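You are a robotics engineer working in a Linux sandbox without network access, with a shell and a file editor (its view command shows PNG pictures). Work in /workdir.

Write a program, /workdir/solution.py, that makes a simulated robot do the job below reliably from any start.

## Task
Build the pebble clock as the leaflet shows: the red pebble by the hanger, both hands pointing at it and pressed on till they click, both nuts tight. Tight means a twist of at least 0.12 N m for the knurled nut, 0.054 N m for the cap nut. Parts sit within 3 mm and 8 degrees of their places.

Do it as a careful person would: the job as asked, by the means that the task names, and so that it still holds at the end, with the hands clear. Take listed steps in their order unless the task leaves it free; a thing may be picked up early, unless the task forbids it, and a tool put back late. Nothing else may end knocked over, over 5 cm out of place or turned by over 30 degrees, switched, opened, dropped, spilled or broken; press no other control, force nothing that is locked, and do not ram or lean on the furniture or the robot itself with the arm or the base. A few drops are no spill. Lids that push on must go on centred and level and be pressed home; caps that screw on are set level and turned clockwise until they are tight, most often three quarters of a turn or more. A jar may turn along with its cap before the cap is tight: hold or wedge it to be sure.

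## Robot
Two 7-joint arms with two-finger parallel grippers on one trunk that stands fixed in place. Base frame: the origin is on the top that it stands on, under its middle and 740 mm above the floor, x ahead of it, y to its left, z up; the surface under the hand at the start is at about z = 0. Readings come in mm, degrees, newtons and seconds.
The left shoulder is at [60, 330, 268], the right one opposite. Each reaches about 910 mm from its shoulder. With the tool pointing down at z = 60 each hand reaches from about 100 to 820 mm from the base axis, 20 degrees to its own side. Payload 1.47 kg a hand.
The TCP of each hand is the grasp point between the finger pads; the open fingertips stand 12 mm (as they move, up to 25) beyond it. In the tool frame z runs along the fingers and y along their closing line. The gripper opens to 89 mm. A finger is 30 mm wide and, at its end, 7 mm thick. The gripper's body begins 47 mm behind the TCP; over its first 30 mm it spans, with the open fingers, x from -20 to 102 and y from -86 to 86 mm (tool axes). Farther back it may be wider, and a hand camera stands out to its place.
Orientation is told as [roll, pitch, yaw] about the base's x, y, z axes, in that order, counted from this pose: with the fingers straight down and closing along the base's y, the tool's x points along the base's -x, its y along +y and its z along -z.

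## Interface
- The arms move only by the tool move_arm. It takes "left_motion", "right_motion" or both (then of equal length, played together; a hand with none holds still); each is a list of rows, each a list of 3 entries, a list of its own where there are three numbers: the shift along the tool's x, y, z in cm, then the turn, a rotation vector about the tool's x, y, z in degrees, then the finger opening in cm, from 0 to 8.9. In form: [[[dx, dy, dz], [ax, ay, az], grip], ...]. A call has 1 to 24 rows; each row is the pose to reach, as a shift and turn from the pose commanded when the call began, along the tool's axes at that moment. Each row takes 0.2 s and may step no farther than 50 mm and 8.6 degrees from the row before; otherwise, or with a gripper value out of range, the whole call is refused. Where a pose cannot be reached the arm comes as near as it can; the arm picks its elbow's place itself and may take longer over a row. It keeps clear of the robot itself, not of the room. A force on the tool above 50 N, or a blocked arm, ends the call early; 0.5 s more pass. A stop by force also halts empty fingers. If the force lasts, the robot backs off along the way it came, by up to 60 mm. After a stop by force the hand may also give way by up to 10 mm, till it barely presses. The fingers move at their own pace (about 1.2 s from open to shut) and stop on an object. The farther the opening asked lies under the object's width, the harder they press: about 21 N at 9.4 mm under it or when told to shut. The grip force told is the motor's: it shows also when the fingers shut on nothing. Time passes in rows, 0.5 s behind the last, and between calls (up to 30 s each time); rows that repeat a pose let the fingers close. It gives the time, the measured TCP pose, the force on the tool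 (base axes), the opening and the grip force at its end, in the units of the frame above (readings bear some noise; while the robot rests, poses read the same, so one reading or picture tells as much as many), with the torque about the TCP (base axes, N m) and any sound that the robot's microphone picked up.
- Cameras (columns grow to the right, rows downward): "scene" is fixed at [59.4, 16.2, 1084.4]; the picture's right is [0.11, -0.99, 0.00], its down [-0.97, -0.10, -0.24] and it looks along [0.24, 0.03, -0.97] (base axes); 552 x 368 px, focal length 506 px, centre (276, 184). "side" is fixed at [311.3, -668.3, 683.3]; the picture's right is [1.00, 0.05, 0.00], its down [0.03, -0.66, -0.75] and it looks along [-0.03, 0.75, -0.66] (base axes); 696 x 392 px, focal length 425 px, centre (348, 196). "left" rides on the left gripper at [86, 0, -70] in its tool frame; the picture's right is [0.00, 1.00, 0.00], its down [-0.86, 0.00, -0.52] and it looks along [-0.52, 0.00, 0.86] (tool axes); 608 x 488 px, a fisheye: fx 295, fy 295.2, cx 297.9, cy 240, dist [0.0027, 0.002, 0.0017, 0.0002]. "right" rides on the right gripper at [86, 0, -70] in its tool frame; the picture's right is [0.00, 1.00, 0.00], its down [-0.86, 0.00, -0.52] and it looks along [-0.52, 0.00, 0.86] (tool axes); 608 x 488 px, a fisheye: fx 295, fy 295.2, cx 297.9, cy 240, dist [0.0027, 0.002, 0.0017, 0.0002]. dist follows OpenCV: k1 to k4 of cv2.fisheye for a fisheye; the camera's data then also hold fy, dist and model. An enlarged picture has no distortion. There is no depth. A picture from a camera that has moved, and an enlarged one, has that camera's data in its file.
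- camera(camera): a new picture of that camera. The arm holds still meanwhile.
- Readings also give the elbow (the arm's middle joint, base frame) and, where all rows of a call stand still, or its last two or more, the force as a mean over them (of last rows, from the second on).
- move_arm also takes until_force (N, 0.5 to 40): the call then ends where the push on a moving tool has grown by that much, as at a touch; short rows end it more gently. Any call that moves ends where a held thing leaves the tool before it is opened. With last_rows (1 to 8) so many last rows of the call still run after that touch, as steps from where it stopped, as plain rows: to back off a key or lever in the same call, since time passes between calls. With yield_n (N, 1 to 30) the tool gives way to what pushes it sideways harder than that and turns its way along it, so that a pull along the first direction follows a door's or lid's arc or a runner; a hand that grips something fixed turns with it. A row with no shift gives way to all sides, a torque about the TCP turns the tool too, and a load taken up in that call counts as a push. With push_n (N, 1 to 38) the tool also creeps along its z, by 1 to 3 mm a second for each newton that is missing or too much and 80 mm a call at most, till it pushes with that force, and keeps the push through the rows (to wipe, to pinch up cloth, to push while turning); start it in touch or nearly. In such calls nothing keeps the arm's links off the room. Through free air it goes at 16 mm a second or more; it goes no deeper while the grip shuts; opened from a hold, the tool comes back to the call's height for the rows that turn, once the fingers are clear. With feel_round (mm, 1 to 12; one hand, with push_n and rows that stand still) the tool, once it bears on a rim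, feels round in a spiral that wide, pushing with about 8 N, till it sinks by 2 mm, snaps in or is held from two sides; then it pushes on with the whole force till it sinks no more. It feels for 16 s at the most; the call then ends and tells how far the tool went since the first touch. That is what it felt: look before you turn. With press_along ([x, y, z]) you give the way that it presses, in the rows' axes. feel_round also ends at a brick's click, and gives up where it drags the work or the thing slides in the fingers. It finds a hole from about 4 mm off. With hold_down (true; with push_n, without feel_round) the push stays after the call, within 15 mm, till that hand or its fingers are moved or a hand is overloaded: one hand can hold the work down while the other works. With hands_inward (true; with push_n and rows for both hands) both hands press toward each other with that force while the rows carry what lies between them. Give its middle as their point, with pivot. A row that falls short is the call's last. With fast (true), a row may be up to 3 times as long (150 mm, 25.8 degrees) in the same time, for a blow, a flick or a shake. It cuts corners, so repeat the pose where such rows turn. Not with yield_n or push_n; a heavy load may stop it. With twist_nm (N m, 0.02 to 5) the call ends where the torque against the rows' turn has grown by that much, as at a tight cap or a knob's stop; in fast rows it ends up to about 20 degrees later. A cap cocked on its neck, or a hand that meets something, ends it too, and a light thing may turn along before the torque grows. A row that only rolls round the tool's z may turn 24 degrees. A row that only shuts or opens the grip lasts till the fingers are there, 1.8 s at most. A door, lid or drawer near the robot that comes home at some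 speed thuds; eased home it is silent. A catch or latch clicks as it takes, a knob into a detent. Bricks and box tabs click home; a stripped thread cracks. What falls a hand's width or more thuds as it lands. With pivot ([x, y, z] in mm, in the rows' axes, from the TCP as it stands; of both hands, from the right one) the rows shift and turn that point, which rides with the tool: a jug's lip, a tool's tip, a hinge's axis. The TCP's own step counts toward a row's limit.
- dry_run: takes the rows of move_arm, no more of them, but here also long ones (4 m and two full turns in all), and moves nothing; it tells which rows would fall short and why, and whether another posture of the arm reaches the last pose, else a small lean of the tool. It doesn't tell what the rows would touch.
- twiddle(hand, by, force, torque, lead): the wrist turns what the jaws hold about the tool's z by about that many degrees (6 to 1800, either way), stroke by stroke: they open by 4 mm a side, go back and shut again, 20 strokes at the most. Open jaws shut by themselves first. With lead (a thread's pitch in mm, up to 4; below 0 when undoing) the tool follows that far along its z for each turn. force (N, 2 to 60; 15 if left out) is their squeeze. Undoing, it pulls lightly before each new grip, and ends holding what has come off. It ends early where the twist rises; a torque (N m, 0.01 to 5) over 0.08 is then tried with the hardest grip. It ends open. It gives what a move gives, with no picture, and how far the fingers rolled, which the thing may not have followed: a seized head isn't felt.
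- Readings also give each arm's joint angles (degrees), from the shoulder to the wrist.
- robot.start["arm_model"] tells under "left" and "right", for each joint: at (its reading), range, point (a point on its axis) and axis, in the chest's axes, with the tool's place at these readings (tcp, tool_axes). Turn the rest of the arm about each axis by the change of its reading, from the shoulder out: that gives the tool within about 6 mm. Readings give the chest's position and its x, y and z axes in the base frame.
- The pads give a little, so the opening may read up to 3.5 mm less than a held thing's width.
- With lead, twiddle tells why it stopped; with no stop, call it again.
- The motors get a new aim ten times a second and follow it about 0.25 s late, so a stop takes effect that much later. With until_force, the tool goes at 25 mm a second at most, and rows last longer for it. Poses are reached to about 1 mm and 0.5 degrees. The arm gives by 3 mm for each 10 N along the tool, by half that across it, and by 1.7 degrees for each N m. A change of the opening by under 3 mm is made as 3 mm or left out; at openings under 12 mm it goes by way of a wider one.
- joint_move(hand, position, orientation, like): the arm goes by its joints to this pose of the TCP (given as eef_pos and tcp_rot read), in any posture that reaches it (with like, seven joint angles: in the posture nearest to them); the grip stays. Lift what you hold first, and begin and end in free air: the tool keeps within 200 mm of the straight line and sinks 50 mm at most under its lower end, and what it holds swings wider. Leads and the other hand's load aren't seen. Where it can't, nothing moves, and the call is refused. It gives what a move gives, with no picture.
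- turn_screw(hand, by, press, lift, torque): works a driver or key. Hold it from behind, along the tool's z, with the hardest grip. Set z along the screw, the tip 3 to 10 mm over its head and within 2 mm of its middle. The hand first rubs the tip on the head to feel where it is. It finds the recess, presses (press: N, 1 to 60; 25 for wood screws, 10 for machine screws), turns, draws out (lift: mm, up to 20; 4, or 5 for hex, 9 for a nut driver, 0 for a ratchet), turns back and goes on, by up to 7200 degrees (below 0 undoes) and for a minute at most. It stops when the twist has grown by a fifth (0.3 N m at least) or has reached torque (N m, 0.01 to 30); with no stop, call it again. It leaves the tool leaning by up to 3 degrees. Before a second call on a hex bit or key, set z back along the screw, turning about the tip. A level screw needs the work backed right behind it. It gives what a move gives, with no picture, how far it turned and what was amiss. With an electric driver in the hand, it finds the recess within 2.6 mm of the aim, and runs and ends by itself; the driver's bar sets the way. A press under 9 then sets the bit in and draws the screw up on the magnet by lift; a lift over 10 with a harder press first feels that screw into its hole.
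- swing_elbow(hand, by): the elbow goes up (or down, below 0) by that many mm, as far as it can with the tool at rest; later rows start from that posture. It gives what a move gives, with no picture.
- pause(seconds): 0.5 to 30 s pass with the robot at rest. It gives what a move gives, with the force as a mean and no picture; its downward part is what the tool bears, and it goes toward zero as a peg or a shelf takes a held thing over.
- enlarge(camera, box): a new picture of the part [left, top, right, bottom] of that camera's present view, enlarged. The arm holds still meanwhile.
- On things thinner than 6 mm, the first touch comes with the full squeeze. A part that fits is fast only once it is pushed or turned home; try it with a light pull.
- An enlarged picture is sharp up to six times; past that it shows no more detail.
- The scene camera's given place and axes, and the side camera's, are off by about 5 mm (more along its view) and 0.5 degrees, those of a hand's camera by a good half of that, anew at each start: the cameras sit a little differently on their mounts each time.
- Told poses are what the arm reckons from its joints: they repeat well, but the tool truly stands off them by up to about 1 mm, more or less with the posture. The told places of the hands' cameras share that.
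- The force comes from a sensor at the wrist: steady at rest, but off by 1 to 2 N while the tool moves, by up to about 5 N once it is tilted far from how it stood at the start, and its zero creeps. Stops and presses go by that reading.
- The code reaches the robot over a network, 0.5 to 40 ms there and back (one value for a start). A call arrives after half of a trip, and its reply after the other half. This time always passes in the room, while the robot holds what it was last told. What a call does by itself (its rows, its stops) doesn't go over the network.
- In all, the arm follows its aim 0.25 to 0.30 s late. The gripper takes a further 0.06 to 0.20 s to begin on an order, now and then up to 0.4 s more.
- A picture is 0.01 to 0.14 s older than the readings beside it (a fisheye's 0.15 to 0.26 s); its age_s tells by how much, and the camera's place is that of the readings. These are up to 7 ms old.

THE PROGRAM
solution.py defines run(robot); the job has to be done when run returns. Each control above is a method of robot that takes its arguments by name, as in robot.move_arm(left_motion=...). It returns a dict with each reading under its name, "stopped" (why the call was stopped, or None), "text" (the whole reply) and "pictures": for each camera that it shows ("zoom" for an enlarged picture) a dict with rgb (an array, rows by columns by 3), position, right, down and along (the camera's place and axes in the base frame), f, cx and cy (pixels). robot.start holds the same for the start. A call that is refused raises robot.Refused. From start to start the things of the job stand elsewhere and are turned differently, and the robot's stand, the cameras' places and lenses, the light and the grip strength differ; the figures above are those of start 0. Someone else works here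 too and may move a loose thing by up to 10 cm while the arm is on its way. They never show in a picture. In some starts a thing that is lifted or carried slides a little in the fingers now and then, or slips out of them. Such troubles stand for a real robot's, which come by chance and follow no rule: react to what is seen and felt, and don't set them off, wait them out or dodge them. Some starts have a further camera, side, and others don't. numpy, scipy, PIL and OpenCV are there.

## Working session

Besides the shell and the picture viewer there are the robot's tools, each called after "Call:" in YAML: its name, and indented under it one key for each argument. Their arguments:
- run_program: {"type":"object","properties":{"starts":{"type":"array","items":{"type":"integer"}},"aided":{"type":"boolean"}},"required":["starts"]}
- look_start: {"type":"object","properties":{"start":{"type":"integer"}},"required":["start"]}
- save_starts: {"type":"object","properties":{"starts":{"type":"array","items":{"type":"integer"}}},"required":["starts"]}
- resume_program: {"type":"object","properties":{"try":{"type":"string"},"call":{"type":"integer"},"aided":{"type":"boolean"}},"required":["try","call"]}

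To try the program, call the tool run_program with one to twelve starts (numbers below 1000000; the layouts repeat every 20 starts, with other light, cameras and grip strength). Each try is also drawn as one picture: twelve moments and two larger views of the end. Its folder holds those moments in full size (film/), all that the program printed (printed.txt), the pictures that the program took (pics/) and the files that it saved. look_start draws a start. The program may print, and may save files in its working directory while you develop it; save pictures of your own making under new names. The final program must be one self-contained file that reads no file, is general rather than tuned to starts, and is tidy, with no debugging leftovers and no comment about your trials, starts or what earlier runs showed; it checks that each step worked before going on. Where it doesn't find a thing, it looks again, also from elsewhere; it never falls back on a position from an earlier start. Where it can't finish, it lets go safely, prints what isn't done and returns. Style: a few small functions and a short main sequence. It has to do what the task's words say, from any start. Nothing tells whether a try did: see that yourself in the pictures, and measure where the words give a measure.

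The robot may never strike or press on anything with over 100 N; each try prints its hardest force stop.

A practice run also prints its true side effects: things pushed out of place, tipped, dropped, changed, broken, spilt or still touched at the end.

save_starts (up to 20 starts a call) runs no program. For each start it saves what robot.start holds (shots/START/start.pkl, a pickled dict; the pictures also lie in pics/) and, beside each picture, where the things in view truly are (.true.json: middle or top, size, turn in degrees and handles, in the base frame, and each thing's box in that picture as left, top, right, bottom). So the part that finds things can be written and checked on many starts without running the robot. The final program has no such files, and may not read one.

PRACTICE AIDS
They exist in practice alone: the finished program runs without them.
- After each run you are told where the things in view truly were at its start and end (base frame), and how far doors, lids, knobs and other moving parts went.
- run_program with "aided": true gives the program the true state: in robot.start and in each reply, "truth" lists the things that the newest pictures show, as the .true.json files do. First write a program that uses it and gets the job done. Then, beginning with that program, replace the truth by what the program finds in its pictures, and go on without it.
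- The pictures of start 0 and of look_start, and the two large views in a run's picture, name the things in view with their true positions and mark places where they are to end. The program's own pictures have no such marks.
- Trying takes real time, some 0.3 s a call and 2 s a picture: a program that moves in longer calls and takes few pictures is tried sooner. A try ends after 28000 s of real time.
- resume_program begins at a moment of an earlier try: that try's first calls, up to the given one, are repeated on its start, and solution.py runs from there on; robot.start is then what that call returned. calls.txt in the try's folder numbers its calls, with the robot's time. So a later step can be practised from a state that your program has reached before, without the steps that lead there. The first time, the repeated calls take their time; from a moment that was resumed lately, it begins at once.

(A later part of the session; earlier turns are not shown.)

```bash
cd /workdir && cat src/g_job.py
```

```text
# ---------------------------------------------------------------- looking round

STATIONS = ((170, 125), (430, 125), (430, 375), (250, 400))    # mirrored for the right arm

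# The tool's turn and lean, and the dial's middle in the tool frame.
CALIBRATION = ((125, 0, 60, -70, 190), (105, 25, -60, 70, 110), (65, -20, 50, 80, 120), (30, 0, -65, -80, 100),
               (0, 20, 60, 0, 200), (-30, -20, -60, 60, 180), (-65, 25, 40, -80, 110), (-105, 0, 65, 80, 110),
               (-125, -15, -60, -60, 170))


class Scout:
    """Moves the hand cameras about and keeps the table's model up to date."""

    def __init__(self, robot):
        readings = dict(robot.start)
        self.arms = left, right = [Arm(robot, readings, name) for name in ('left', 'right')]
        left.other, right.other = right, left
        self.table, self.calibrated = Table(), False
        self.doubt, self.random = 0, np.random.default_rng(0)

    def noise(self):
        """A random cost, so that what has failed is tried in another way."""
        return self.doubt * self.random.random()

    def offering(self, arm):
        """The solids of the other hand, if that holds a pebble out to this one."""
        return arm.other.solids() if arm.other.holds() and arm.other.plan.grasp.piece == PEG else []

    def space(self, arm):
        return Space(self.table.heights(more=self.offering(arm)))

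    def park(self, arm):
        if not arm.parked:
            arm.travel(np.array([260, 560 * arm.side, 300.]), tool(-135 + 45 * arm.side), self.space(arm))
            arm.parked = True

    def go(self, arm, p, R, load=()):
        if not self.offering(arm):
            self.park(arm.other)
        arm.travel(p, R, self.space(arm), load)

    def overlook(self, arm, spot):
        """A wide view straight down on a spot."""
        space, hand = self.space(arm), gripper_points(OPEN, OPEN)
        poses = [(spot + 420 * UP - R @ CAMERA, R) for R in (tool(yaw, 15) for yaw in YAWS)]
        options = [(abs(dist(p[:2], arm.shoulder[:2]) - 420) / 15 + space.crowding(p, R, hand), (p, R)) for p, R in poses]
        pose = cheapest(options, lambda p, R: [(arm.strain(p, R, haste=.04), (p, R))])[1]
        if pose is None:
            return []
        arm.opening = OPEN
        self.go(arm, *pose)
        return [arm.look(spot, 205)]

    def survey(self, shift):
        """Finds the dial, the obstacles and all parts that are not known yet or have moved."""
        table = self.table
        views = [view for arm in self.arms for x, y in STATIONS
                 for view in self.overlook(arm, np.array([x, y * arm.side, 0]) + shift)]
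        dial = find_dial(views)
        if not self.calibrated:
            for arm in self.arms:
                whiten(arm, dial, views)
        table.dial = turn_to_hanger(refine_dial(dial, views) or dial, views)
        table.map(views)
        if not self.calibrated:
            for arm in self.arms[::-1]:
                self.calibrate(arm)
            table.map([view.correct(view.arm.mount, view.arm.bias) for view in views])
            self.calibrated = True
        table.forget_missing(views)
        self.gather(table.strays(views))

    def calibrate(self, arm):
        """Finds how the camera sits on its mount from unlike views of the dial's twelve holes."""
        dial, space, views = self.table.dial, self.space(arm), []
        middle = dial.at(UP * FACE)
        for turn, lean, *offset in CALIBRATION:
            for share in (1, .8, .6, .3, 0):
                R = tool(arm.neutral(middle) + turn * share, lean * share)
                p = middle - R @ np.multiply(offset, [share, share, 1])
                if space.crowding(p - 20 * UP, R, gripper_points(OPEN, OPEN)) + arm.strain(p, R) < 8:
                    self.go(arm, p, R)
                    views.append(arm.look(middle, 95))
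                    break
        spots = [dark_spots(view) for view in views]

        def errors(x):
            holes = Dial(*x[6:]).holes()
            found = [view.correct(x[:6], 0).on(uv, holes[0, 2]) for view, uv in zip(views, spots)]
            return np.array([holes - seen[dist(holes[:, None], seen).argmin(1)] for seen in found])[..., :2]

        fit = least_squares(lambda x: np.r_[errors(x).ravel(), x[:3] * .02], np.r_[np.zeros(6), dial.p[:2], dial.yaw, 0],
                            loss='soft_l1', f_scale=.5)
        if np.median(abs(errors(fit.x))) > .9:
            raise Trouble(f'the {arm.name} camera could not be calibrated')
        arm.mount, arm.bias = fit.x[:6], -UP * fit.x[9]
        self.table.dial = Dial(*fit.x[6:9])

    def gather(self, strays):
        """Takes a close look at each of the strays, nearest first."""
        table, todo = self.table, []
        for colour, p in strays:
            if all(other != colour or dist(p[:2], q[:2]) > 19 for other, q in todo):
                todo.append((colour, p))
        here = self.arms[0].pose()[0]
        while todo:
            colour, p = todo.pop(int(np.argmin([dist(here, q) for _, q in todo])))
            alike = [part for part in table.parts() if COLOURS[part.kind] == colour]
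            if table.lacking(colour) and all(dist((p - part.p) * [1, 1, .5], 0) > 12 for part in alike):
                self.locate(colour, p)
                here = p

    def locate(self, colour, near):
        """Recognises the part near a point from three or more sides and adds it to the loose ones."""
        arm = min(self.arms, key=lambda arm: dist(near, arm.shoulder) + 60 * arm.parked)
        table, space, views, sides = self.table, self.space(arm), [], []
        arm.opening = OPEN
        while len(views) < 5 and (pose := viewpoint(arm, space, near, views, self.noise)):
            self.go(arm, *pose)
            views.append(table.screen(arm.look(near, 50), near, colour))
            sides.append(outline(views[-1], colour, near, 14))
            good = sum(len(side) > 10 for side in sides)
            if len(views) - good > 1 + good:
                break
            if good >= 3:
                middle = thickest(views, colour, near)
                fits = [recognise(kind, views, sides, middle) for kind in SHAPES if COLOURS[kind] == colour]
                part, score, likeness = max(fits, key=lambda fit: fit[1] * fit[2])
                enough = (.5 if part.kind.endswith('nut') else .62) - min(self.doubt, 10) / 250
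                if score > enough and likeness > .15 and part.kind in table.lacking(colour) and part.p[2] > -3:
                    table.loose.append(part)
                    return part
        return None

    def find_again(self, expected):
        """Locates a part that has just been let go."""
        part = self.locate(COLOURS[expected.kind], expected.p)
        if part is None:
            raise Trouble(f'the {expected.kind} is not where it was let go')
        if part.kind == 'knurled nut' and part.R[:, 2] @ expected.R[:, 2] < 0:
            part.R = part.R @ DOWN
        return part

    def inspect(self, arm, part, axes, give, enough=.5, if_hidden=None):
        """The part as one view from here shows it, or None if it is not about where it should be."""
        view = arm.look(part.points().mean(0), 45 if 'hand' in part.kind else 26)
        view.hidden |= view.cover(self.offering(arm)[:5])
        seen, score = follow(part, self.table.screen(view, part.p, COLOURS[part.kind]), stiffness(axes, give))
        if score > enough:
            return seen
        return if_hidden if view.hidden[view.cover(part.pieces())].mean() > .5 else None

    def sight_dial(self, arm):
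        """Brings the dial's pose up to date with one wide view from where the hand is."""
        views = [arm.look(self.table.dial.at(UP * FACE), 160)]
        dial = refine_dial(self.table.dial, views, 16)
        if dial is None:
            raise Trouble('the dial has moved')
        self.table.dial = refine_dial(dial, views, 3) or dial


def whiten(arm, dial, views):
    """Takes the dial's face as that camera's white."""
    face = dial.at(np.vstack([circle(radius, FACE) for radius in (30, 45, 85)]))
    pixels = np.vstack([lookup(view.rgb, view.px(face))[view.shows(face)] for view in views if view.arm is arm])
    if len(pixels) < 8:
        raise Trouble(f'the {arm.name} camera did not see the dial')
    arm.white = np.median(pixels, 0)


def dark_spots(view):
    grey = view.rgb.mean(2)
    spots = grey < .72 * cv2.morphologyEx(grey, cv2.MORPH_CLOSE, disc(41))
    _, _, stats, middles = cv2.connectedComponentsWithStats(spots.astype(np.uint8))
    middles = middles[(stats[:, 4] > 50) & (stats[:, 4] < 900)]
    if len(middles) < 6:
        raise Trouble("the dial's holes are not in view")
    return middles


# ---------------------------------------------------------------- building

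class Builder(Scout):
    def advance(self):
        """Brings one part of the current step onto its seat, or nearer to it."""
        table = self.table
        seats = table.open_seats()
        parts = [part for part in table.loose if any(part.kind == seat[0] for seat in seats)]
        if not parts:
            raise Trouble(f'the {seats[0][0]} was not found')
        for part, seat in itertools.product(parts, seats):
            if table.sits_on(part, seat) and abs(table.misaim(part)) < 3.5:
                return self.drive_home(part, seat)
        part = max(parts, key=lambda part: (round(part.tilt() / 20), -MARKS.count(part.kind)))
        seats = [seat for seat in seats if seat[0] == part.kind]
        plan = plan_part(self.arms, table, part, seats, self.noise)
        if plan is None:
            return self.nudge(part)
        self.grasp(plan)
        if plan.seat and table.sits_on(part, plan.seat):
            return self.fasten(plan)
        self.lift(plan)
        if plan.grasp.piece == PEG:
            plan = self.hand_over(plan, seats)
        if plan.seat is None:
            return self.find_again(self.lay_down(plan, plan.place, plan.R))
        self.insert(plan)
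        return self.fasten(plan)

    def grasp(self, plan):
        arm, part, R = plan.arm, plan.part, plan.grasp.R
        arm.plan, arm.opening, arm.clicks = plan, plan.grasp.opening, 0
        self.go(arm, arm.above(plan.pick, R), R)
        self.table.take(part)
        seen = self.inspect(arm, part, np.eye(3), (4, 4, .3, 1, 1, 6), if_hidden=part)
        if seen is None or dist(seen.p, part.p) > 3.5:
            if not self.offering(arm):
                raise Trouble(f'the {part.kind} is no longer where it was')
            seen = part
        p = plan.pick + (seen.p - part.p) * [1, 1, 0]
        arm.align(arm.above(p, R), R)
        arm.approach(p, R, f'the fingers met something beside the {part.kind}')
        plan.held = seen.within(*arm.pose())
        plan.held.p[1] -= np.mean([f(plan.held.pieces()[plan.grasp.piece][:, 1]) for f in (min, max)])
        arm.grip(max(plan.grasp.width - 10, 0))
        if not arm.holds() or abs(arm.gap() - plan.grasp.width) > 3.5:
            raise Trouble(f'the {part.kind} is not in the fingers')

    def lift(self, plan):
        (p, R), arm = plan.arm.pose(), plan.arm
        p = p + way_out(self.table.dial, plan.part) + UP
        if arm.move((p, R), (arm.above(p, R, plan.held.pieces()), R), until_force=6):
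            raise Trouble(f'the {plan.part.kind} is caught')

    def hand_over(self, offer, seats):
        """Holds a pebble out by its peg and takes it from above with the other hand."""
        giver, taker = offer.arm, offer.arm.other
        self.go(giver, offer.place, offer.R, offer.held.pieces())
        p, R = giver.pose()
        plan = plan_part([taker], self.table, offer.held.moved(p, R), seats, self.noise, giver.solids())
        if plan is None:
            raise Trouble(f'the {taker.name} hand cannot take the {offer.part.kind} over')
        self.grasp(plan)
        giver.grip(offer.grasp.opening)
        giver.reach((p - 60 * R[:, 2], R))
        self.park(taker)
        return plan

    def carry(self, plan, p, R):
        load = plan.held.pieces()
        self.go(plan.arm, plan.arm.above(p, R, load), R, load)
        if not plan.arm.holds():
            raise Trouble(f'the {plan.part.kind} slipped out of the fingers')

    def lay_down(self, plan, p, R):
        """Lets the part go with the tool in this pose, and tells how it should lie."""
        arm, slope = plan.arm, R[:, 1] * R[2, 1]
        self.carry(plan, p, R)
        arm.move((p, R), until_force=3)
        if plan.grasp.faces and slope[2] > .25:     # it leans on the lower finger, which is drawn away
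            arm.touch(p - 7 * UP, R, 1.5)
            arm.grip(plan.grasp.width + 5)
            arm.move((arm.pose()[0] - 18 * unit(slope * [1, 1, 0]) + 2 * UP, R), step=6, rest=1)
        self.release(arm, plan.grasp.opening)
        return plan.held.moved(p, R)

    def release(self, arm, opening):
        arm.grip(opening)
        p, R = arm.pose()
        arm.move((arm.above(p, R), R), rest=2)

    def seating(self, plan):
        """Looks at the dial and the held part, and gives the tool's pose with that part on its seat."""
        arm, kind = plan.arm, plan.part.kind
        self.sight_dial(arm)
        p, R = arm.pose()
        part = plan.held.moved(p, R)
        twist, enough = (.3, .7) if 'hand' in kind else (5, .5)     # the pads hold a hub by its flats
        part = self.inspect(arm, part, R, (1.5, .3, .15, .5, 3, twist), enough) or part
        plan.held = part.within(p, R)
        turn = np.eye(3) if kind.endswith('nut') else upright(part.R) @ part.R.T
        turn = spin(self.table.misaim(part.moved(0, turn))) @ turn
        return self.table.dial.seat(*plan.seat) + turn @ (p - part.p), turn @ R

    def gauge(self, arm, kind, p, R):
        """Touches the shaft's tip with the part's rim; this settles the depth that a picture leaves open."""
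        aside = p + UP * FITS[kind].entry + .68 * SHAPES[kind][0][:, 0].max() * R[:, 1]
        arm.align(aside + 4 * UP, R)
        if not arm.touch(aside - 4 * UP, R, 2):
            raise Trouble(f'the {kind} does not meet the shaft')
        sight, higher = R @ (CAMERA - [0, 0, 45]), arm.pose()[0][2] - aside[2]
        arm.move((aside + (higher + 3) * UP, R))
        return sight / sight[2] * higher

    def insert(self, plan):
        """Lowers the part into its hole or onto the shaft, feeling round where it bears on a rim."""
        arm, kind, fit = plan.arm, plan.part.kind, FITS[plan.part.kind]
        self.carry(plan, plan.place, plan.R)
        p, R = self.seating(plan)
        plan.place = p = p if 'pebble' in kind else p + self.gauge(arm, kind, p, R)
        arm.approach(p + UP * (fit.entry + 3), R, f'something lies on the seat of the {kind}')
        arm.align(p + UP * (fit.entry + 3), R)
        for search in ({}, {'feel_round': 2.5}, {'feel_round': 4}, {'feel_round': 5}, None):
            now, R = arm.pose()
            arm.touch(np.r_[now[:2], min(now[2], p[2] + plan.short)], R)
            if dist(arm.pose()[0][:2], p[:2]) > 7:
                break
            if arm.pose()[0][2] < p[2] + fit.home:
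                return
            if search is not None:
                arm.push(8 if search else 4, **search)
        raise Trouble(f'the {kind} does not go on')

    def fasten(self, plan):
        """Screws or presses the held part home and lets go of it."""
        arm, kind = plan.arm, plan.part.kind
        if kind.endswith('nut'):
            arm.push(4)
            return self.tighten(arm, plan.seat, plan.place[2])
        R = upright(plan.held.moved(*arm.pose()).R) if 'pebble' in kind else self.table.dial.R
        if 'pebble' in kind or not arm.clicks and self.aim(plan):
            self.press(arm, (10,) if 'pebble' in kind else (12, 16, 20))
        self.release(arm, plan.grasp.opening)
        return self.check(arm, plan.seat, R, firm='pebble' in kind)

    def aim(self, plan):
        """Turns a hand that is still loose on the shaft to the hanger, letting go for each look at it.

        Tells whether it is well aimed and back in the fingers."""
        arm, dial, shut = plan.arm, self.table.dial, plan.arm.opening
        part, aimed = plan.held.moved(*arm.pose()), Part(plan.part.kind, dial.seat(*plan.seat) + UP, dial.R)
        for _ in range(3):
            (p, R), error = arm.pose(), self.table.misaim(part)
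            turns = [spin(a) for a in np.linspace(0, error, int(abs(error) / 7) + 2)[1:]]
            if arm.move(*[(part.p + turn @ (p - part.p), turn @ R) for turn in turns], rest=2, twist_nm=.25):
                raise Trouble(f'the {part.kind} does not turn to the hanger')
            p, R = arm.pose()
            self.release(arm, plan.grasp.opening)
            part = self.inspect(arm, aimed, np.eye(3), (.7, .7, 3, 2, 2, 15))
            if part is None or not self.table.sits_on(part, plan.seat):
                break
            arm.approach(p, R, f'the fingers met something beside the {part.kind}')
            arm.grip(shut)
            if abs(self.table.misaim(part)) < 2.5:
                return True
        return False

    def press(self, arm, forces):
        """Presses down with each of the forces in turn, till something clicks."""
        for force in forces:
            if not arm.clicks:
                arm.push(force)
        arm.push(1)

    def tighten(self, arm, seat, seated):
        """Turns a nut till it is tight and lets go; seated is the TCP's height with the nut home."""
        kind, (p, R) = seat[0], arm.pose()
        fit, opening = FITS[kind], 2 * SHAPES[kind][0][:, 0].max() + 10
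        for _ in range(10):
            reply = arm.call('twiddle', hand=arm.name, by=540, force=18, torque=fit.torque, lead=fit.pitch)
            arm.opening = opening
            if 'rose to the torque' in (reply['stopped'] or ''):
                self.release(arm, opening)
                return self.check(arm, seat, np.eye(3), firm=True)
            arm.align(np.r_[p[:2], seated + fit.pitch], tool(heading(arm.pose()[1][:, 1]) - 90))
        self.release(arm, opening)
        if kind == 'knurled nut':       # its thread takes from one side only
            return self.find_again(Part(kind, self.table.dial.seat(*seat), DOWN))
        raise Trouble(f'the {kind} does not get tight')

    def check(self, arm, seat, R, firm):
        """Looks at a part that should be on its seat, turned like this, and notes if it is home."""
        table, kind = self.table, seat[0]
        self.sight_dial(arm)
        expected = Part(kind, table.dial.seat(*seat), R)
        part = self.inspect(arm, expected, np.eye(3), (.7, .7, 3, 2, 2, 15))
        clicked = 'hand' in kind and arm.clicks
        if not (clicked or part and table.is_home(part, seat)):
            part = self.find_again(expected)
        table.take(part)
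        if clicked or firm and table.is_home(part, seat):
            table.fit(part or expected, seat)
        else:
            table.loose.append(part)

    def hover(self, p, opening, leans=(0,)):
        """Brings the handier arm over a place for its fingertips, and gives the tool's pose for that place."""
        space, hand, options = Space(self.table.heights()), gripper_points(opening, opening), []
        for arm, yaw, lean in itertools.product(self.arms, YAWS, leans):
            R = tool(yaw, lean)
            tcp = p - R @ [-14 * np.sign(lean), 0, TIP]
            options.append((space.crowding(tcp, R, hand) + abs(lean) + 4 * arm.parked + self.noise(), (arm, tcp, R)))
        choice = cheapest(options, lambda arm, tcp, R: [(arm.strain(tcp, R), (arm, tcp, R))])[1]
        if choice is None:
            raise Trouble('a part is out of reach')
        arm, tcp, R = choice
        arm.opening, arm.clicks = opening, 0
        self.go(arm, arm.above(tcp, R), R)
        return choice

    def drive_home(self, part, seat):
        """Presses or screws home a part that sits on its seat already."""
        kind, fit, nut = part.kind, FITS[part.kind], part.kind.endswith('nut')
        _, radius, top = SHAPES[kind][0].max(0)
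        opening, tcp = (2 * round(radius + 5), TIP - fit.reach) if nut else (9.5, TIP + top)
        self.table.take(part)
        arm, _, R = self.hover(np.r_[part.p[:2], SHAFT + 2], opening)
        self.sight_dial(arm)
        home = self.table.dial.seat(*seat) + UP * tcp
        arm.align(np.r_[home[:2], part.p[2] + tcp + 4], R)
        if nut:
            arm.touch(np.r_[home[:2], max(part.p[2] + tcp, home[2] + fit.pitch)], R)
            return self.tighten(arm, seat, home[2])
        arm.touch(home - 2 * UP, R)
        if arm.pose()[0][2] > home[2] + fit.home:
            raise Trouble(f'the fingers met something over the {kind}')
        self.press(arm, (12,) if 'pebble' in kind else (14, 20, 27, 34))
        self.release(arm, opening)
        return self.check(arm, seat, part.R, firm=True)

    def nudge(self, part):
        """Rolls a part that the fingers cannot get round towards more room, under a fingertip."""
        self.table.take(part)
        room = cv2.distanceTransform(np.uint8(self.table.heights() < part.p[2]), cv2.DIST_L2, 5)
        shift = max(circle(15, 0), key=lambda shift: lookup(room, cells(part.p + shift)) + self.noise())
        arm, p, R = self.hover(np.r_[part.p[:2], part.pieces()[0][:, 2].max() + 6], 0, (0, -20, 20, -35))
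        arm.reach((p, R))
        arm.touch(p - 9 * UP, R, 1.5)
        arm.move((arm.pose()[0] + 1.5 * shift, R), step=3, push_n=2, press_along=(-UP @ R).tolist())
        self.release(arm, 0)
        self.find_again(part.moved(shift, np.eye(3)))

    def set_down(self, arm):
        """Lowers a held part till it bears on something, lets go and lifts the hand clear."""
        p, R = arm.pose()
        if arm.holds() and not self.offering(arm):
            arm.touch(p * [1, 1, 0], R)
        if p[2] < FLOOR + TIP or arm.holds() or self.offering(arm):
            self.release(arm, arm.gap() + 8 * arm.holds())

    def let_go(self):
        """Frees both hands; a part that can be lifted goes to a free spot."""
        for arm in sorted(self.arms, key=lambda arm: -arm.pose()[0][2]):
            (p, R), plan = arm.pose(), arm.plan
            if arm.holds() and not self.offering(arm) and not arm.move((arm.above(p, R, plan.held.pieces()), R), until_force=4):
                self.lay_down(plan, *plan_rest(self.table, plan, self.noise))
            else:
                self.set_down(arm)

    def finish(self):
        steps = [functools.partial(step, arm) for step in (self.set_down, self.park) for arm in self.arms]
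        for step in (self.let_go, *steps):
            try:
                step()
            except (*SETBACKS, self.arms[0].robot.Refused) as trouble:
                print('While clearing the hands:', trouble)
        undone = self.table.faults()
        print('Not done: ' + ', '.join(undone) if undone else 'The clock is built.')


def run(robot):
    builder, moves = Builder(robot), 0
    for attempt in range(24):
        try:
            builder.let_go()
            builder.survey(spin(100 * attempt)[:, 0] * 45 * (attempt > 0))
            if not builder.table.open_seats() or moves >= 70:
                break
            while builder.table.open_seats() and moves < 70:
                builder.advance()
                moves, builder.doubt = moves + 1, builder.doubt / 2
        except (*SETBACKS, robot.Refused) as trouble:
            print('Looking again:', trouble)
            builder.doubt += 5
            if builder.doubt > 40:
                break
    builder.finish()
```

```bash
cd /workdir && cat src/c_see.py src/d_table.py
```

```text
# ---------------------------------------------------------------- pictures

CORNER, SIZE = np.array([-80., -700.]), (840, 1400)    # maps have 1 mm cells: x down, y across


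def disc(diameter):
    return cv2.getStructuringElement(cv2.MORPH_ELLIPSE, (int(diameter) | 1,) * 2)


def morph(mask, how, diameter):
    return cv2.morphologyEx(mask.astype(np.uint8), how, disc(diameter)) > 0


def contours(mask):
    found = cv2.findContours(mask.astype(np.uint8), cv2.RETR_EXTERNAL, cv2.CHAIN_APPROX_NONE)[0]
    return sorted(found, key=cv2.contourArea, reverse=True)


def fill(shape, outlines):
    mask = np.zeros(shape, np.uint8)
    for points in outlines:
        hull = cv2.convexHull(np.round(np.clip(points, -3e4, 3e4) * 8).astype(np.int32))
        cv2.fillConvexPoly(mask, hull, 1, shift=3)
    return mask > 0


def cells(points):
    return (np.asarray(points)[..., :2] - CORNER)[..., ::-1]


def lookup(image, uv):
    u, v = np.moveaxis(np.rint(uv).astype(np.int32), -1, 0)
    return image[np.clip(v, 0, image.shape[0] - 1), np.clip(u, 0, image.shape[1] - 1)]


def sample(image, uv):
    return cv2.remap(image, uv.astype(np.float32), None, cv2.INTER_LINEAR, borderMode=cv2.BORDER_REPLICATE)


class View:
    """An enlarged picture of a hand camera, with that camera's calibration applied."""

    def __init__(self, picture, arm):
        self.arm = arm
        self.rgb = cv2.GaussianBlur(picture['rgb'].astype(np.float32), (0, 0), 1.)
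        self.shape, self.f = self.rgb.shape[:2], picture['f']
        self.centre = np.array([picture['cx'], picture['cy']])
        u, _, v = np.linalg.svd(np.array([picture[k] for k in ('right', 'down', 'along')]).T)
        self.told = np.array(picture['position']), u @ v
        self.hidden = self.correct(arm.mount, arm.bias).cover(arm.solids()[:7])
        self.dial = self.walls = np.ones(self.shape, bool)      # there a light grey pixel need not be a stone

    def correct(self, mount, bias):
        p, A = self.told
        self.p, self.A = p + A @ mount[:3] + bias, A @ rot(mount[3:])
        return self

    def px(self, points):
        d = (np.asarray(points, float) - self.p) @ self.A
        return d[..., :2] / np.maximum(d[..., 2:], 1) * self.f + self.centre

    def ray(self, uv):
        d = (np.asarray(uv, float) - self.centre) / self.f
        return unit(np.concatenate([d, np.ones_like(d[..., :1])], -1) @ self.A.T)

    def on(self, uv, z):
        d = self.ray(uv)
        return self.p + d * ((z - self.p[2]) / d[..., 2:])

    def scale(self, point):
        return self.f / dist(self.p, point)

    def shows(self, points):
        uv = self.px(points)
        return ((uv >= 0) & (uv < self.shape[::-1])).all(-1)

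    def cover(self, solids):
        """The pixels covered by these convex solids."""
        return fill(self.shape, [self.px(s) for s in solids])

    def flat(self, image, z):
        """The image as a map of the level plane at height z."""
        corners = np.float32([[0, 0], [0, 400], [400, 400], [400, 0]])
        H = cv2.getPerspectiveTransform(corners, np.float32(cells(self.on(corners, z))))
        return cv2.warpPerspective(image.astype(np.float32), H, SIZE[::-1])

    def colour(self, name, strict=False):
        """The pixels of one material, told by their colour against the dial's white."""
        r, g, b = np.moveaxis(np.log(self.rgb / self.arm.white + .03), -1, 0)
        warm, green, light = r - b, g - (r + b) / 2, (r + g + b) / 3
        tint = cv2.GaussianBlur(np.clip(green, -.04, .04), (0, 0), 2)       # alike in sun and shade
        plain, yellow = (green > -.09) & (green < .13), warm + 4 * tint
        blue, wood = warm < -.35, plain & (yellow > .125) & (warm > 0) & (warm < .4)
        if name == 'dark':
            blend = morph(blue, cv2.MORPH_DILATE, 7) & morph(wood, cv2.MORPH_DILATE, 7)
            stone = np.where(self.dial | self.walls, (warm < -.065) & (light < -.2), yellow < .07)
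            stone |= (tint < -.011) & (warm < .15) & (self.dial | ~self.walls)
            grey = ~blue & ~blend & (stone | ((warm < .1) & (light < -.7)))
            sunk = cv2.morphologyEx(light, cv2.MORPH_BLACKHAT, np.ones((int(30 * self.f / self.p[2]),) * 2))
            shaded = (sunk > .7) & (light < np.where(warm > -.25, -1.2, -1.7))
            return plain & (grey | ((warm < .1) & (light < -1.65)) if strict else grey | shaded)
        return {'blue': blue, 'wood': wood,
                'red': (green < -.09) & (warm > .15), 'brass': (green > .13) & (warm > 0)}[name]


# ---------------------------------------------------------------- fitting a part to its outlines

TURNS = np.vstack([[spin(a) for a in range(0, 360, 1)], Rotation.random(1500, random_state=0).as_matrix()])
SHIFTS = np.random.default_rng(0).normal(0, 1, (len(TURNS), 3)) * [3, 3, 5]


def patch(view, colour, near, reach):
    """The border of the patch of this colour near a point, in a list that is empty if there is none."""
    scale, spot = view.scale(near), tuple(map(float, view.px(near)))
    mask = morph(morph(view.colour(colour) & ~view.hidden, cv2.MORPH_OPEN, .6 * scale), cv2.MORPH_CLOSE, 1.6 * scale)
    blobs = [(cv2.pointPolygonTest(c, spot, True) / scale, cv2.contourArea(c) / scale ** 2, c) for c in contours(mask)[:8]]
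    blobs = sorted((b for b in blobs if b[0] > -reach and b[1] > 12), key=lambda b: -min(b[0], 0) - b[1] ** .5)
    return [c for _, _, c in blobs[:1]]


def outline(view, colour, near, reach):
    rays = edges(view, patch(view, colour, near, reach), view.scale(near), .7)
    return rays[dist(rays @ np.r_[near, 1], 0) < 42]


def thickest(views, colour, near):
    """The point that lies deepest within the patches of all views: a stone's or a hub's middle."""
    points = near + grid(*[np.arange(-size, size + 1, 1.5) for size in (27, 27, 15)])
    depths = -dist(points, near) / 20
    for view in views:
        mask = cv2.drawContours(np.zeros(view.shape, np.uint8), patch(view, colour, near, 14), -1, 1, -1)
        depths += lookup(cv2.distanceTransform(mask, cv2.DIST_L2, 5), view.px(points)) / view.scale(near)
    return points[depths.argmax()]


def edges(view, borders, scale, search):
    """The edges found within some mm of the first border. Each is a ray, given as the plane that
    grazes the part there and the plane across that (normal and offset)."""
    if not borders:
        return np.zeros((0, 2, 4))
    c, every = borders[0][:, 0].astype(float), max(2, int(.9 * scale))
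    c, along = c[::every], unit(gaussian_filter1d(c, 1.1 * scale, 0, order=1, mode='wrap'))[::every]
    out, steps = np.c_[-along[:, 1], along[:, 0]], np.arange(-search - .2, search + .25, .1) * scale
    profile = sample(np.sqrt(view.rgb), c[:, None] + out[:, None] * steps[:, None])
    contrast = dist(profile[:, 4:], profile[:, :-4])
    c = c + out * steps[2:-2][contrast.argmax(1), None]
    beyond = c + out * scale
    good = (contrast.max(1) > .45) & ~lookup(view.hidden, beyond) & ((beyond > 0) & (beyond < view.shape[::-1])).all(1)
    grazing = unit(np.cross(view.ray(c), view.ray(c + along)))
    normals = np.stack([grazing, np.cross(grazing, view.ray(c))], 1)[good]
    return np.concatenate([normals, -normals @ view.p[:, None]], -1)


def misfit(pieces, rays, p, R):
    """For each pose and ray: the gap to the nearest piece, how far aside that touches, and its lever."""
    normals, across = (np.float32(rays[:, k, :3] @ R) for k in (0, 1))
    tops = np.stack([piece[(normals @ np.float32(piece.T)).argmax(-1)] for piece in pieces])
    gaps, aside = ((tops * n).sum(-1) + p @ rays[:, k, :3].T + rays[:, k, 3] for k, n in enumerate((normals, across)))
    aside = np.maximum(abs(aside) - 7, 0)
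    nearest = (gaps ** 2 + aside ** 2).argmin(0), *np.indices(gaps.shape[1:])
    return gaps[nearest], aside[nearest], tops[nearest] @ R.transpose(0, 2, 1)


def settle(pieces, sides, p, R, widths, firm=0):
    """Robust Gauss-Newton steps for many poses at once, and how well they then fit (0 to 1).

    sides holds the rays of each view, which may all be shifted a little. firm (6 x 6) holds the
    poses near their start."""
    rays, shifts = np.vstack(sides), block_diag(*(side[:, 0, :3] for side in sides))
    n, hold = rays[:, 0, :3], block_diag(np.zeros((6, 6)) + firm, np.eye(3 * len(sides)) * 4)
    damping, total = np.diag([.1] * 3 + [.002] * (len(hold) - 3)), np.zeros((len(p), len(hold), 1))
    fixed = [np.broadcast_to(a, (len(p), *a.shape)) for a in (n, shifts)]
    for width in widths:
        gaps, aside, levers = misfit(pieces, rays, p, R)
        gaps = gaps + total[:, 6:, 0] @ shifts.T
        agree = 1 / (1 + (gaps ** 2 + aside ** 2) / width ** 2)
        J = np.concatenate([fixed[0], np.cross(levers, n) * np.pi / 180, fixed[1]], -1)
        JW = (J * agree[..., None] ** 2).transpose(0, 2, 1)
        step = -np.linalg.solve(JW @ J + hold + damping, JW @ gaps[..., None] + hold @ total)
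        total += step
        p, R = p + step[:, :3, 0], Rotation.from_rotvec(step[:, 3:6, 0], degrees=True).as_matrix() @ R
    return p, R, agree.mean(1)


def polish(part, views, firm=0):
    """The part fitted to the edges along its own silhouettes, and how well it fits."""
    p, R = part.p, part.R
    for search in (1.6, .9):
        solids = [piece @ R.T + p for piece in part.visible()]
        sides = [edges(v, contours(v.cover(solids) & ~v.hidden), v.scale(p), search) for v in views]
        if sum(map(len, sides)) < 10:
            return part, 0
        (p,), (R,), (score,) = settle(part.visible(), sides, p[None], R[None], (.8, .5, .3, .3, .3), firm)
    part = Part(part.kind, p, R)
    return part, score * (np.median([filled(view, part) for view in views]) > .72)


def stiffness(axes, give):
    """A hold on a pose that may be off by so much along and about the axes."""
    frame = np.kron(np.eye(2), axes)
    return frame @ np.diag(.5 / np.square(give)) @ frame.T


def recognise(kind, views, sides, near):
    """Such a part posed to explain the views, and how well it fits their edges and their patches."""
    pieces, rays = Part(kind, UP, DOWN).visible(), np.vstack(sides)
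    middle = least_squares(lambda x: rays.reshape(-1, 4) @ np.r_[x, 1], near, loss='cauchy', f_scale=15).x
    origins = middle - TURNS @ np.mean([piece.mean(0) for piece in pieces], 0)
    p, R = np.vstack([origins + SHIFTS, near + SHIFTS / 2]), np.vstack([TURNS, TURNS])
    for every, widths, keep in ((len(rays) // 70 + 1, (5, 3, 2, 1.2, .8), 160), (2, (1.5, 1, .6, .4, .3), 10), (1, (.3,) * 6, 1)):
        p, R, scores = settle(pieces, [side[::every] for side in sides], p, R, widths)
        best = np.argsort(-scores * (1 + .05 * (R[:, 2, 2] > .98)))[:keep]
        p, R = p[best], R[best]
    flip = kind == 'knurled nut' and R[0, 2, 2] < 0       # it looks the same from both sides
    part, score = polish(Part(kind, p[0], R[0] @ DOWN if flip else R[0]), views)
    if part.tilt() < (4.5 if 'hand' in kind else 14):
        part, score = polish(Part(kind, part.p, upright(part.R)), views, stiffness(np.eye(3), (9, 9, 9, .01, .01, 9)))
    return part, score, scores.max()


def follow(part, view, firm):
    """The part near its expected pose as one view shows it, and how well it fits."""
    rays = outline(view, COLOURS[part.kind], part.p, 8)
    if len(rays) < 10:
        return part, 0
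    p, R, _ = settle(part.visible(), [rays], part.p[None], part.R[None], (5, 3, 2, 1.2, .8, .5, .4), firm)
    return polish(Part(part.kind, p[0], R[0]), [view], firm)


def filled(view, part):
    """The share of the part's visible silhouette that has the part's colour."""
    inside = view.cover([piece @ part.R.T + part.p for piece in part.visible()]) & ~view.hidden
    mask = morph(view.colour(COLOURS[part.kind]), cv2.MORPH_CLOSE, 3 * view.scale(part.p))
    return (mask & inside).sum() / max(inside.sum(), 1)


def shown(part, views, default):
    return max((filled(view, part) for view in views if view.shows(part.p)), default=default)


# ---------------------------------------------------------------- the table

class Dial:
    """The dial's pose; its x axis points to the hanger."""

    def __init__(self, x, y, yaw, z=0.):
        self.p, self.yaw, self.R = np.array([x, y, z]), yaw, spin(yaw)

    def at(self, points):
        return np.asarray(points, float) @ self.R.T + self.p

    def holes(self):
        return self.at(HOLES + UP * FACE)

    def seat(self, kind, x, y):
        return self.at([x, y, FITS[kind].seat])

    def solids(self):
        """The four sides of the frame, then the hanger."""
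        side = grid((INNER, OUTER), (-OUTER, OUTER), (FACE, FRAME))
        hanger = grid((OUTER, 150), (-14, 14), (30, FRAME))
        return [self.at(side @ spin(a).T) for a in (0, 90, 180, 270)] + [self.at(hanger)]

    def body(self):
        return self.at(grid((-OUTER, OUTER), (-OUTER, OUTER), (21, FRAME)))


def find_dial(views):
    """The dial's rough pose up to quarter turns: a light square within a dark frame."""
    seen = sum(v.flat(~v.hidden, 38) for v in views)
    light = sum(v.flat(np.log(v.rgb[..., 1] + 5) * ~v.hidden, 38) for v in views) / np.maximum(seen, 1e-3)
    light = cv2.resize(np.where(seen > .5, light, np.median(light[seen > .5])), None, fx=.5, fy=.5)
    best = (0,)
    for yaw in range(0, 90, 3):
        square = [fill((181, 181), [(grid((-h, h), (-h, h), [0]) @ spin(yaw).T)[:, 1::-1] / 2 + 90])
                  for h in (84, 96, 103, 116)]
        inner, frame = square[1] & ~square[0], square[3] & ~square[2]
        match = cv2.filter2D(light, -1, inner / inner.sum() - frame / frame.sum())
        best = max(best, (match.max(), *(np.array(np.unravel_index(match.argmax(), match.shape)) * 2 + CORNER), yaw))
    if best[0] < .7:
        raise Trouble('the dial is not in view')
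    return Dial(*best[1:])


def refine_dial(dial, views, reach=9):
    """The dial's exact pose from the inner edges of its frame, or None if they are not where they should be."""
    steps, rows, shown = np.arange(-reach, reach, .25), [], np.zeros(2)
    for view, side in itertools.product(views, (0, 90, 180, 270)):
        R = dial.R @ spin(side)
        z = FRAME if (view.p - dial.p) @ R[:, 0] > INNER else FACE
        along = np.arange(-84, 85, 4.)
        scan = grid(along, INNER + steps, [z])[:, [1, 0, 2]].reshape(len(along), -1, 3) @ R.T + dial.p
        profile = sample(view.rgb[..., 1] / view.arm.white[1], view.px(scan))
        fall = -gaussian_filter1d(profile, 4, order=1)
        rough = steps[(fall / (profile + .05)).argmax(1), None]     # a shadow's edge does not fall as deep
        fall[abs(steps - rough + 1) > 2] = 0
        clear = view.shows(scan).all(1) & ~lookup(view.hidden, view.px(scan)).any(1)
        good = clear & (fall.max(1) > .012)
        shown[side // 90 % 2] += clear.sum()
        rows += [(*R[:2, 0], -np.radians(s), 1, steps[k]) for s, k in zip(along[good], fall.argmax(1)[good])]
    rows = np.array(rows).reshape(-1, 5)
    fit = least_squares(lambda x: np.r_[rows[:, :4] @ x - rows[:, 4], x * [.05, .05, .1, 1]], np.zeros(4),
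                        loss='cauchy', f_scale=.4)
    agree = abs(rows[abs(fit.fun[:-4]) < 1, :2] @ dial.R[:2, :2]).sum(0)      # across each of the dial's axes
    if (agree < .3 * shown - 3).any():
        return None
    return Dial(*(dial.p[:2] + fit.x[:2]), dial.yaw + fit.x[2])


def turn_to_hanger(dial, views):
    brass = np.max([v.flat(v.colour('brass'), 38) for v in views], 0)
    choices = [Dial(*dial.p[:2], dial.yaw + a) for a in (0, 90, 180, 270)]
    shares = [lookup(brass, cells(d.at(circle(9, 0) + [136, 0, 0]))).mean() for d in choices]
    if max(shares) < .4:
        raise Trouble('the hanger is not in view')
    return choices[np.argmax(shares)]


def find_mats(views):
    """The two blue mats with their racks, and the nuts' posts, as lists of solids."""
    seen = sum(v.flat(~v.hidden, 8) for v in views)
    blue = sum(v.flat(v.colour('blue') & ~v.hidden, 8) for v in views) / np.maximum(seen, .5) > .55
    blocks, posts = [], []
    for c in contours(morph(blue, cv2.MORPH_OPEN, 9)):
        (u, v), (a, b), turn = cv2.minAreaRect(c)
        if cv2.contourArea(c) < 18000:
            break
        p, R = np.r_[CORNER + (v, u), 0], spin((45 - turn) % 90 - 45)
        if max(a, b) < 205:
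            shapes = [grid((-h, h), (-h, h), (0, z)) for h, z in ((90, 8), (80, 20))]
        else:
            shapes = [grid((-115, 115), (-95, 95), (0, 8)), grid((10, 110), (-55, 55), (0, 20))]
            posts += [(cylinder(r, 8, z) + [-30, y, 0]) @ R.T + p
                      for y, r, z in ((22, 7, 14), (22, 3, 19), (-30, 6, 14), (-30, 3, 19))]
        blocks += [s @ R.T + p for s in shapes]
    return blocks, posts


def bare_table(view, known):
    """The wood in a view that adjoins the known things, which wood-coloured pictures on the leaflet do not."""
    cores = view.flat(morph(view.colour('wood'), cv2.MORPH_ERODE, 7), 0) > .5
    labels = cv2.connectedComponents(np.uint8(cores | morph(known, cv2.MORPH_DILATE, 15)))[1]
    return morph(cores & np.isin(labels, labels[known]), cv2.MORPH_DILATE, 5)


def find_walls(views, known):
    """Safe heights for unseen places and large unknown things; the one ahead is the leaflet, leaning back."""
    known = fill(SIZE, [cells(s) for s in known])
    walls = ~np.any([known] + [bare_table(view, known) for view in views], 0)
    walls = morph(morph(walls, cv2.MORPH_CLOSE, 9), cv2.MORPH_OPEN, 45)
    back = np.flatnonzero((~walls).sum(1) > 150)[-1] - 10
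    labels = cv2.connectedComponents(np.uint8(walls & (np.arange(SIZE[0]) < back - 30)[:, None]))[1]
    leaflet = labels == 1 + np.bincount(labels[:, 450:-450].ravel(), minlength=2)[1:].argmax()
    depth = np.maximum.accumulate(leaflet).cumsum(0)
    others = walls * (45 + cv2.distanceTransform(np.uint8(walls), cv2.DIST_L2, 3))
    heights = np.float32(np.minimum(np.where(depth, 25 + 3.5 * depth, others), WALL))
    heights[back:] = heights[:, :10] = heights[:, -10:] = 900       # the room's walls
    return heights


def raise_to(heights, solids):
    for solid in sorted(solids, key=lambda s: s[:, 2].max()):
        inside = fill(SIZE, [cells(solid)])
        heights[inside] = np.maximum(heights[inside], solid[:, 2].max())
    return heights


STAND = [grid((-80, 77), (-29, 29), (0, 108)), cylinder(57, 0, 70) - [8, 0, 0], cylinder(35, 0, 900) - [10, 0, 0],
         *(cylinder(r, 0, z) + [60, y, 0] for y in (-330, 330) for r, z in ((66, 20), (58, WALL)))]


class Table:
    """What is known of the things on the table."""

    def __init__(self):
        self.dial, self.blocks, self.posts = None, [], []
        self.wall_heights = np.full(SIZE, WALL, np.float32)
        self.loose, self.fitted = [], {}        # fitted: by seat, in the dial's frame

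    def parts(self, but=None):
        fitted = [part.moved(self.dial.p, self.dial.R) for part in self.fitted.values()]
        return [part for part in self.loose if part is not but] + fitted

    def open_seats(self):
        """The free seats of the first step that is not done."""
        return next(filter(None, ([seat for seat in step if seat not in self.fitted] for step in STEPS)), [])

    def lacking(self, colour):
        """The kinds of this colour of which not all parts are known."""
        wanted, known = [seat[0] for step in STEPS for seat in step], [part.kind for part in self.parts()]
        return [kind for kind in SHAPES if COLOURS[kind] == colour and known.count(kind) < wanted.count(kind)]

    def sits_on(self, part, seat):
        """Whether the part is in its hole or on the shaft, though perhaps not yet home."""
        home = self.dial.seat(*seat)
        return (part.kind == seat[0] and dist(part.p[:2], home[:2]) < 2.5 and part.tilt() < 12
                and -2.5 < part.p[2] - home[2] < FITS[part.kind].home + 1.5)

    def is_home(self, part, seat):
        return self.sits_on(part, seat) and part.p[2] < self.dial.seat(*seat)[2] + 2 and abs(self.misaim(part)) < 8

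    def misaim(self, part):
        """By how much a hand has to turn to point to the hanger."""
        return wrap(self.dial.yaw - heading(part.R[:, 0])) if 'hand' in part.kind else 0

    def faults(self):
        """What is missing or wrong."""
        missing = [seat[0] for step in STEPS for seat in step if seat not in self.fitted]
        return missing + [f'the aim of the {part.kind}' for part in self.fitted.values()
                          if 'hand' in part.kind and abs(heading(part.R[:, 0])) > 8]

    def take(self, part):
        self.loose = [other for other in self.loose if other is not part]

    def fit(self, part, seat):
        self.fitted[seat] = part.within(self.dial.p, self.dial.R)

    def forget_missing(self, views):
        """Drops the parts that these views do not show in their places."""
        self.loose = [part for part in self.loose if shown(part, views, 1) > .7]
        self.fitted = {seat: part for seat, part in self.fitted.items()
                       if 'pebble' not in part.kind or shown(part.moved(self.dial.p, self.dial.R), views, 1) > .7}

    def clutter(self, parts):
        """The solids of these parts and of the other things that can hide one or be mistaken for it."""
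        if self.dial is None:
            return []
        shaft = [self.dial.at(cylinder(r, FACE, z)) for r, z in ((4.5, FRAME), (3, SHAFT))]
        return self.dial.solids() + shaft + STAND[:2] + [s for part in parts for s in part.pieces()]

    def ground(self):
        face = [self.dial.at(grid((-INNER, INNER), (-INNER, INNER), [FACE]))] if self.dial else []
        return raise_to(np.zeros(SIZE, np.float32), self.blocks + face)

    def heights(self, but=None, more=()):
        heights = np.maximum(self.ground(), self.wall_heights)
        return raise_to(heights, self.clutter(self.parts(but)) + self.posts + STAND + list(more))

    def screen(self, view, near, colour):
        """Hides the pixels in which a part of this colour near this point cannot be told from other things."""
        parts = [part for part in self.parts() if COLOURS[part.kind] == colour or part.points()[:, 2].max() > near[2]]
        solids = [s for s in self.clutter(parts) if dist(s[:, :2], near[:2]).min() < 260]
        solids += [s for s in self.posts if dist(s.mean(0)[:2], near[:2]) > 7]
        if near[2] < FACE - 8:
            solids.append(self.dial.body())
        view.hidden = morph(view.cover(solids) | view.hidden, cv2.MORPH_DILATE, 2.4 * view.scale(near))
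        return self.mark_pale(view)

    def mark_pale(self, view):
        ground = view.on(np.indices(view.shape[::-1]).T, 0)
        view.dial, view.walls = view.cover([self.dial.body()]), lookup(self.wall_heights, cells(ground)) > 0
        return view

    def map(self, views):
        self.blocks, self.posts = find_mats(views)
        near_stand = grid((-80, 110), (-420, 420), [0])
        self.wall_heights = find_walls(views, self.blocks + [self.dial.body(), near_stand])
        for view in views:
            self.mark_pale(view)

    def strays(self, views):
        """Colour and rough place of the part-sized blobs that nothing known explains, best seen first."""
        ground, walls = self.ground(), morph(self.wall_heights > 0, cv2.MORPH_ERODE, 11)
        seated = [Part(seat[0], self.dial.seat(*seat), self.dial.R) for seat in self.open_seats()]
        found = [(-np.inf, COLOURS[part.kind], part.p) for part in seated if shown(part, views, 0) > .55]
        holes = [circle(4, 0) + hole for hole in self.dial.holes()]
        for view in views:
            scale = view.f / view.p[2]
            known = morph(view.cover(self.clutter(self.parts()) + holes + STAND) | view.hidden, cv2.MORPH_DILATE, 6 * scale)
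            bare = view.colour('wood') | view.colour('blue') | view.cover([self.dial.body()])
            for colour in ('brass', 'red', 'dark'):
                mask = morph(view.colour(colour, strict=True) & ~known, cv2.MORPH_OPEN, 2.5 * scale)
                for c in contours(morph(mask, cv2.MORPH_CLOSE, 3 * scale)):
                    middle, z = c[:, 0].mean(0), FACE + 8
                    for _ in range(2):
                        z = lookup(ground, cells(view.on(middle, z))) + 9
                    p, rim = view.on(middle, z), contours(morph(fill(view.shape, [c]), cv2.MORPH_DILATE, 10 * scale))[0]
                    area = cv2.contourArea(np.float32(view.on(c[:, 0], z)[:, :2]))
                    free = lookup(bare, rim).mean()
                    if 85 < area < 1700 and free > .7 and 20 < p[0] < 620 and not lookup(walls, cells(p)):
                        found.append((angle(view.p - p, UP) - min(area, 250) / 8 - 60 * free, colour, p))
        return [(colour, p) for _, colour, p in sorted(found, key=lambda f: f[0])]
```

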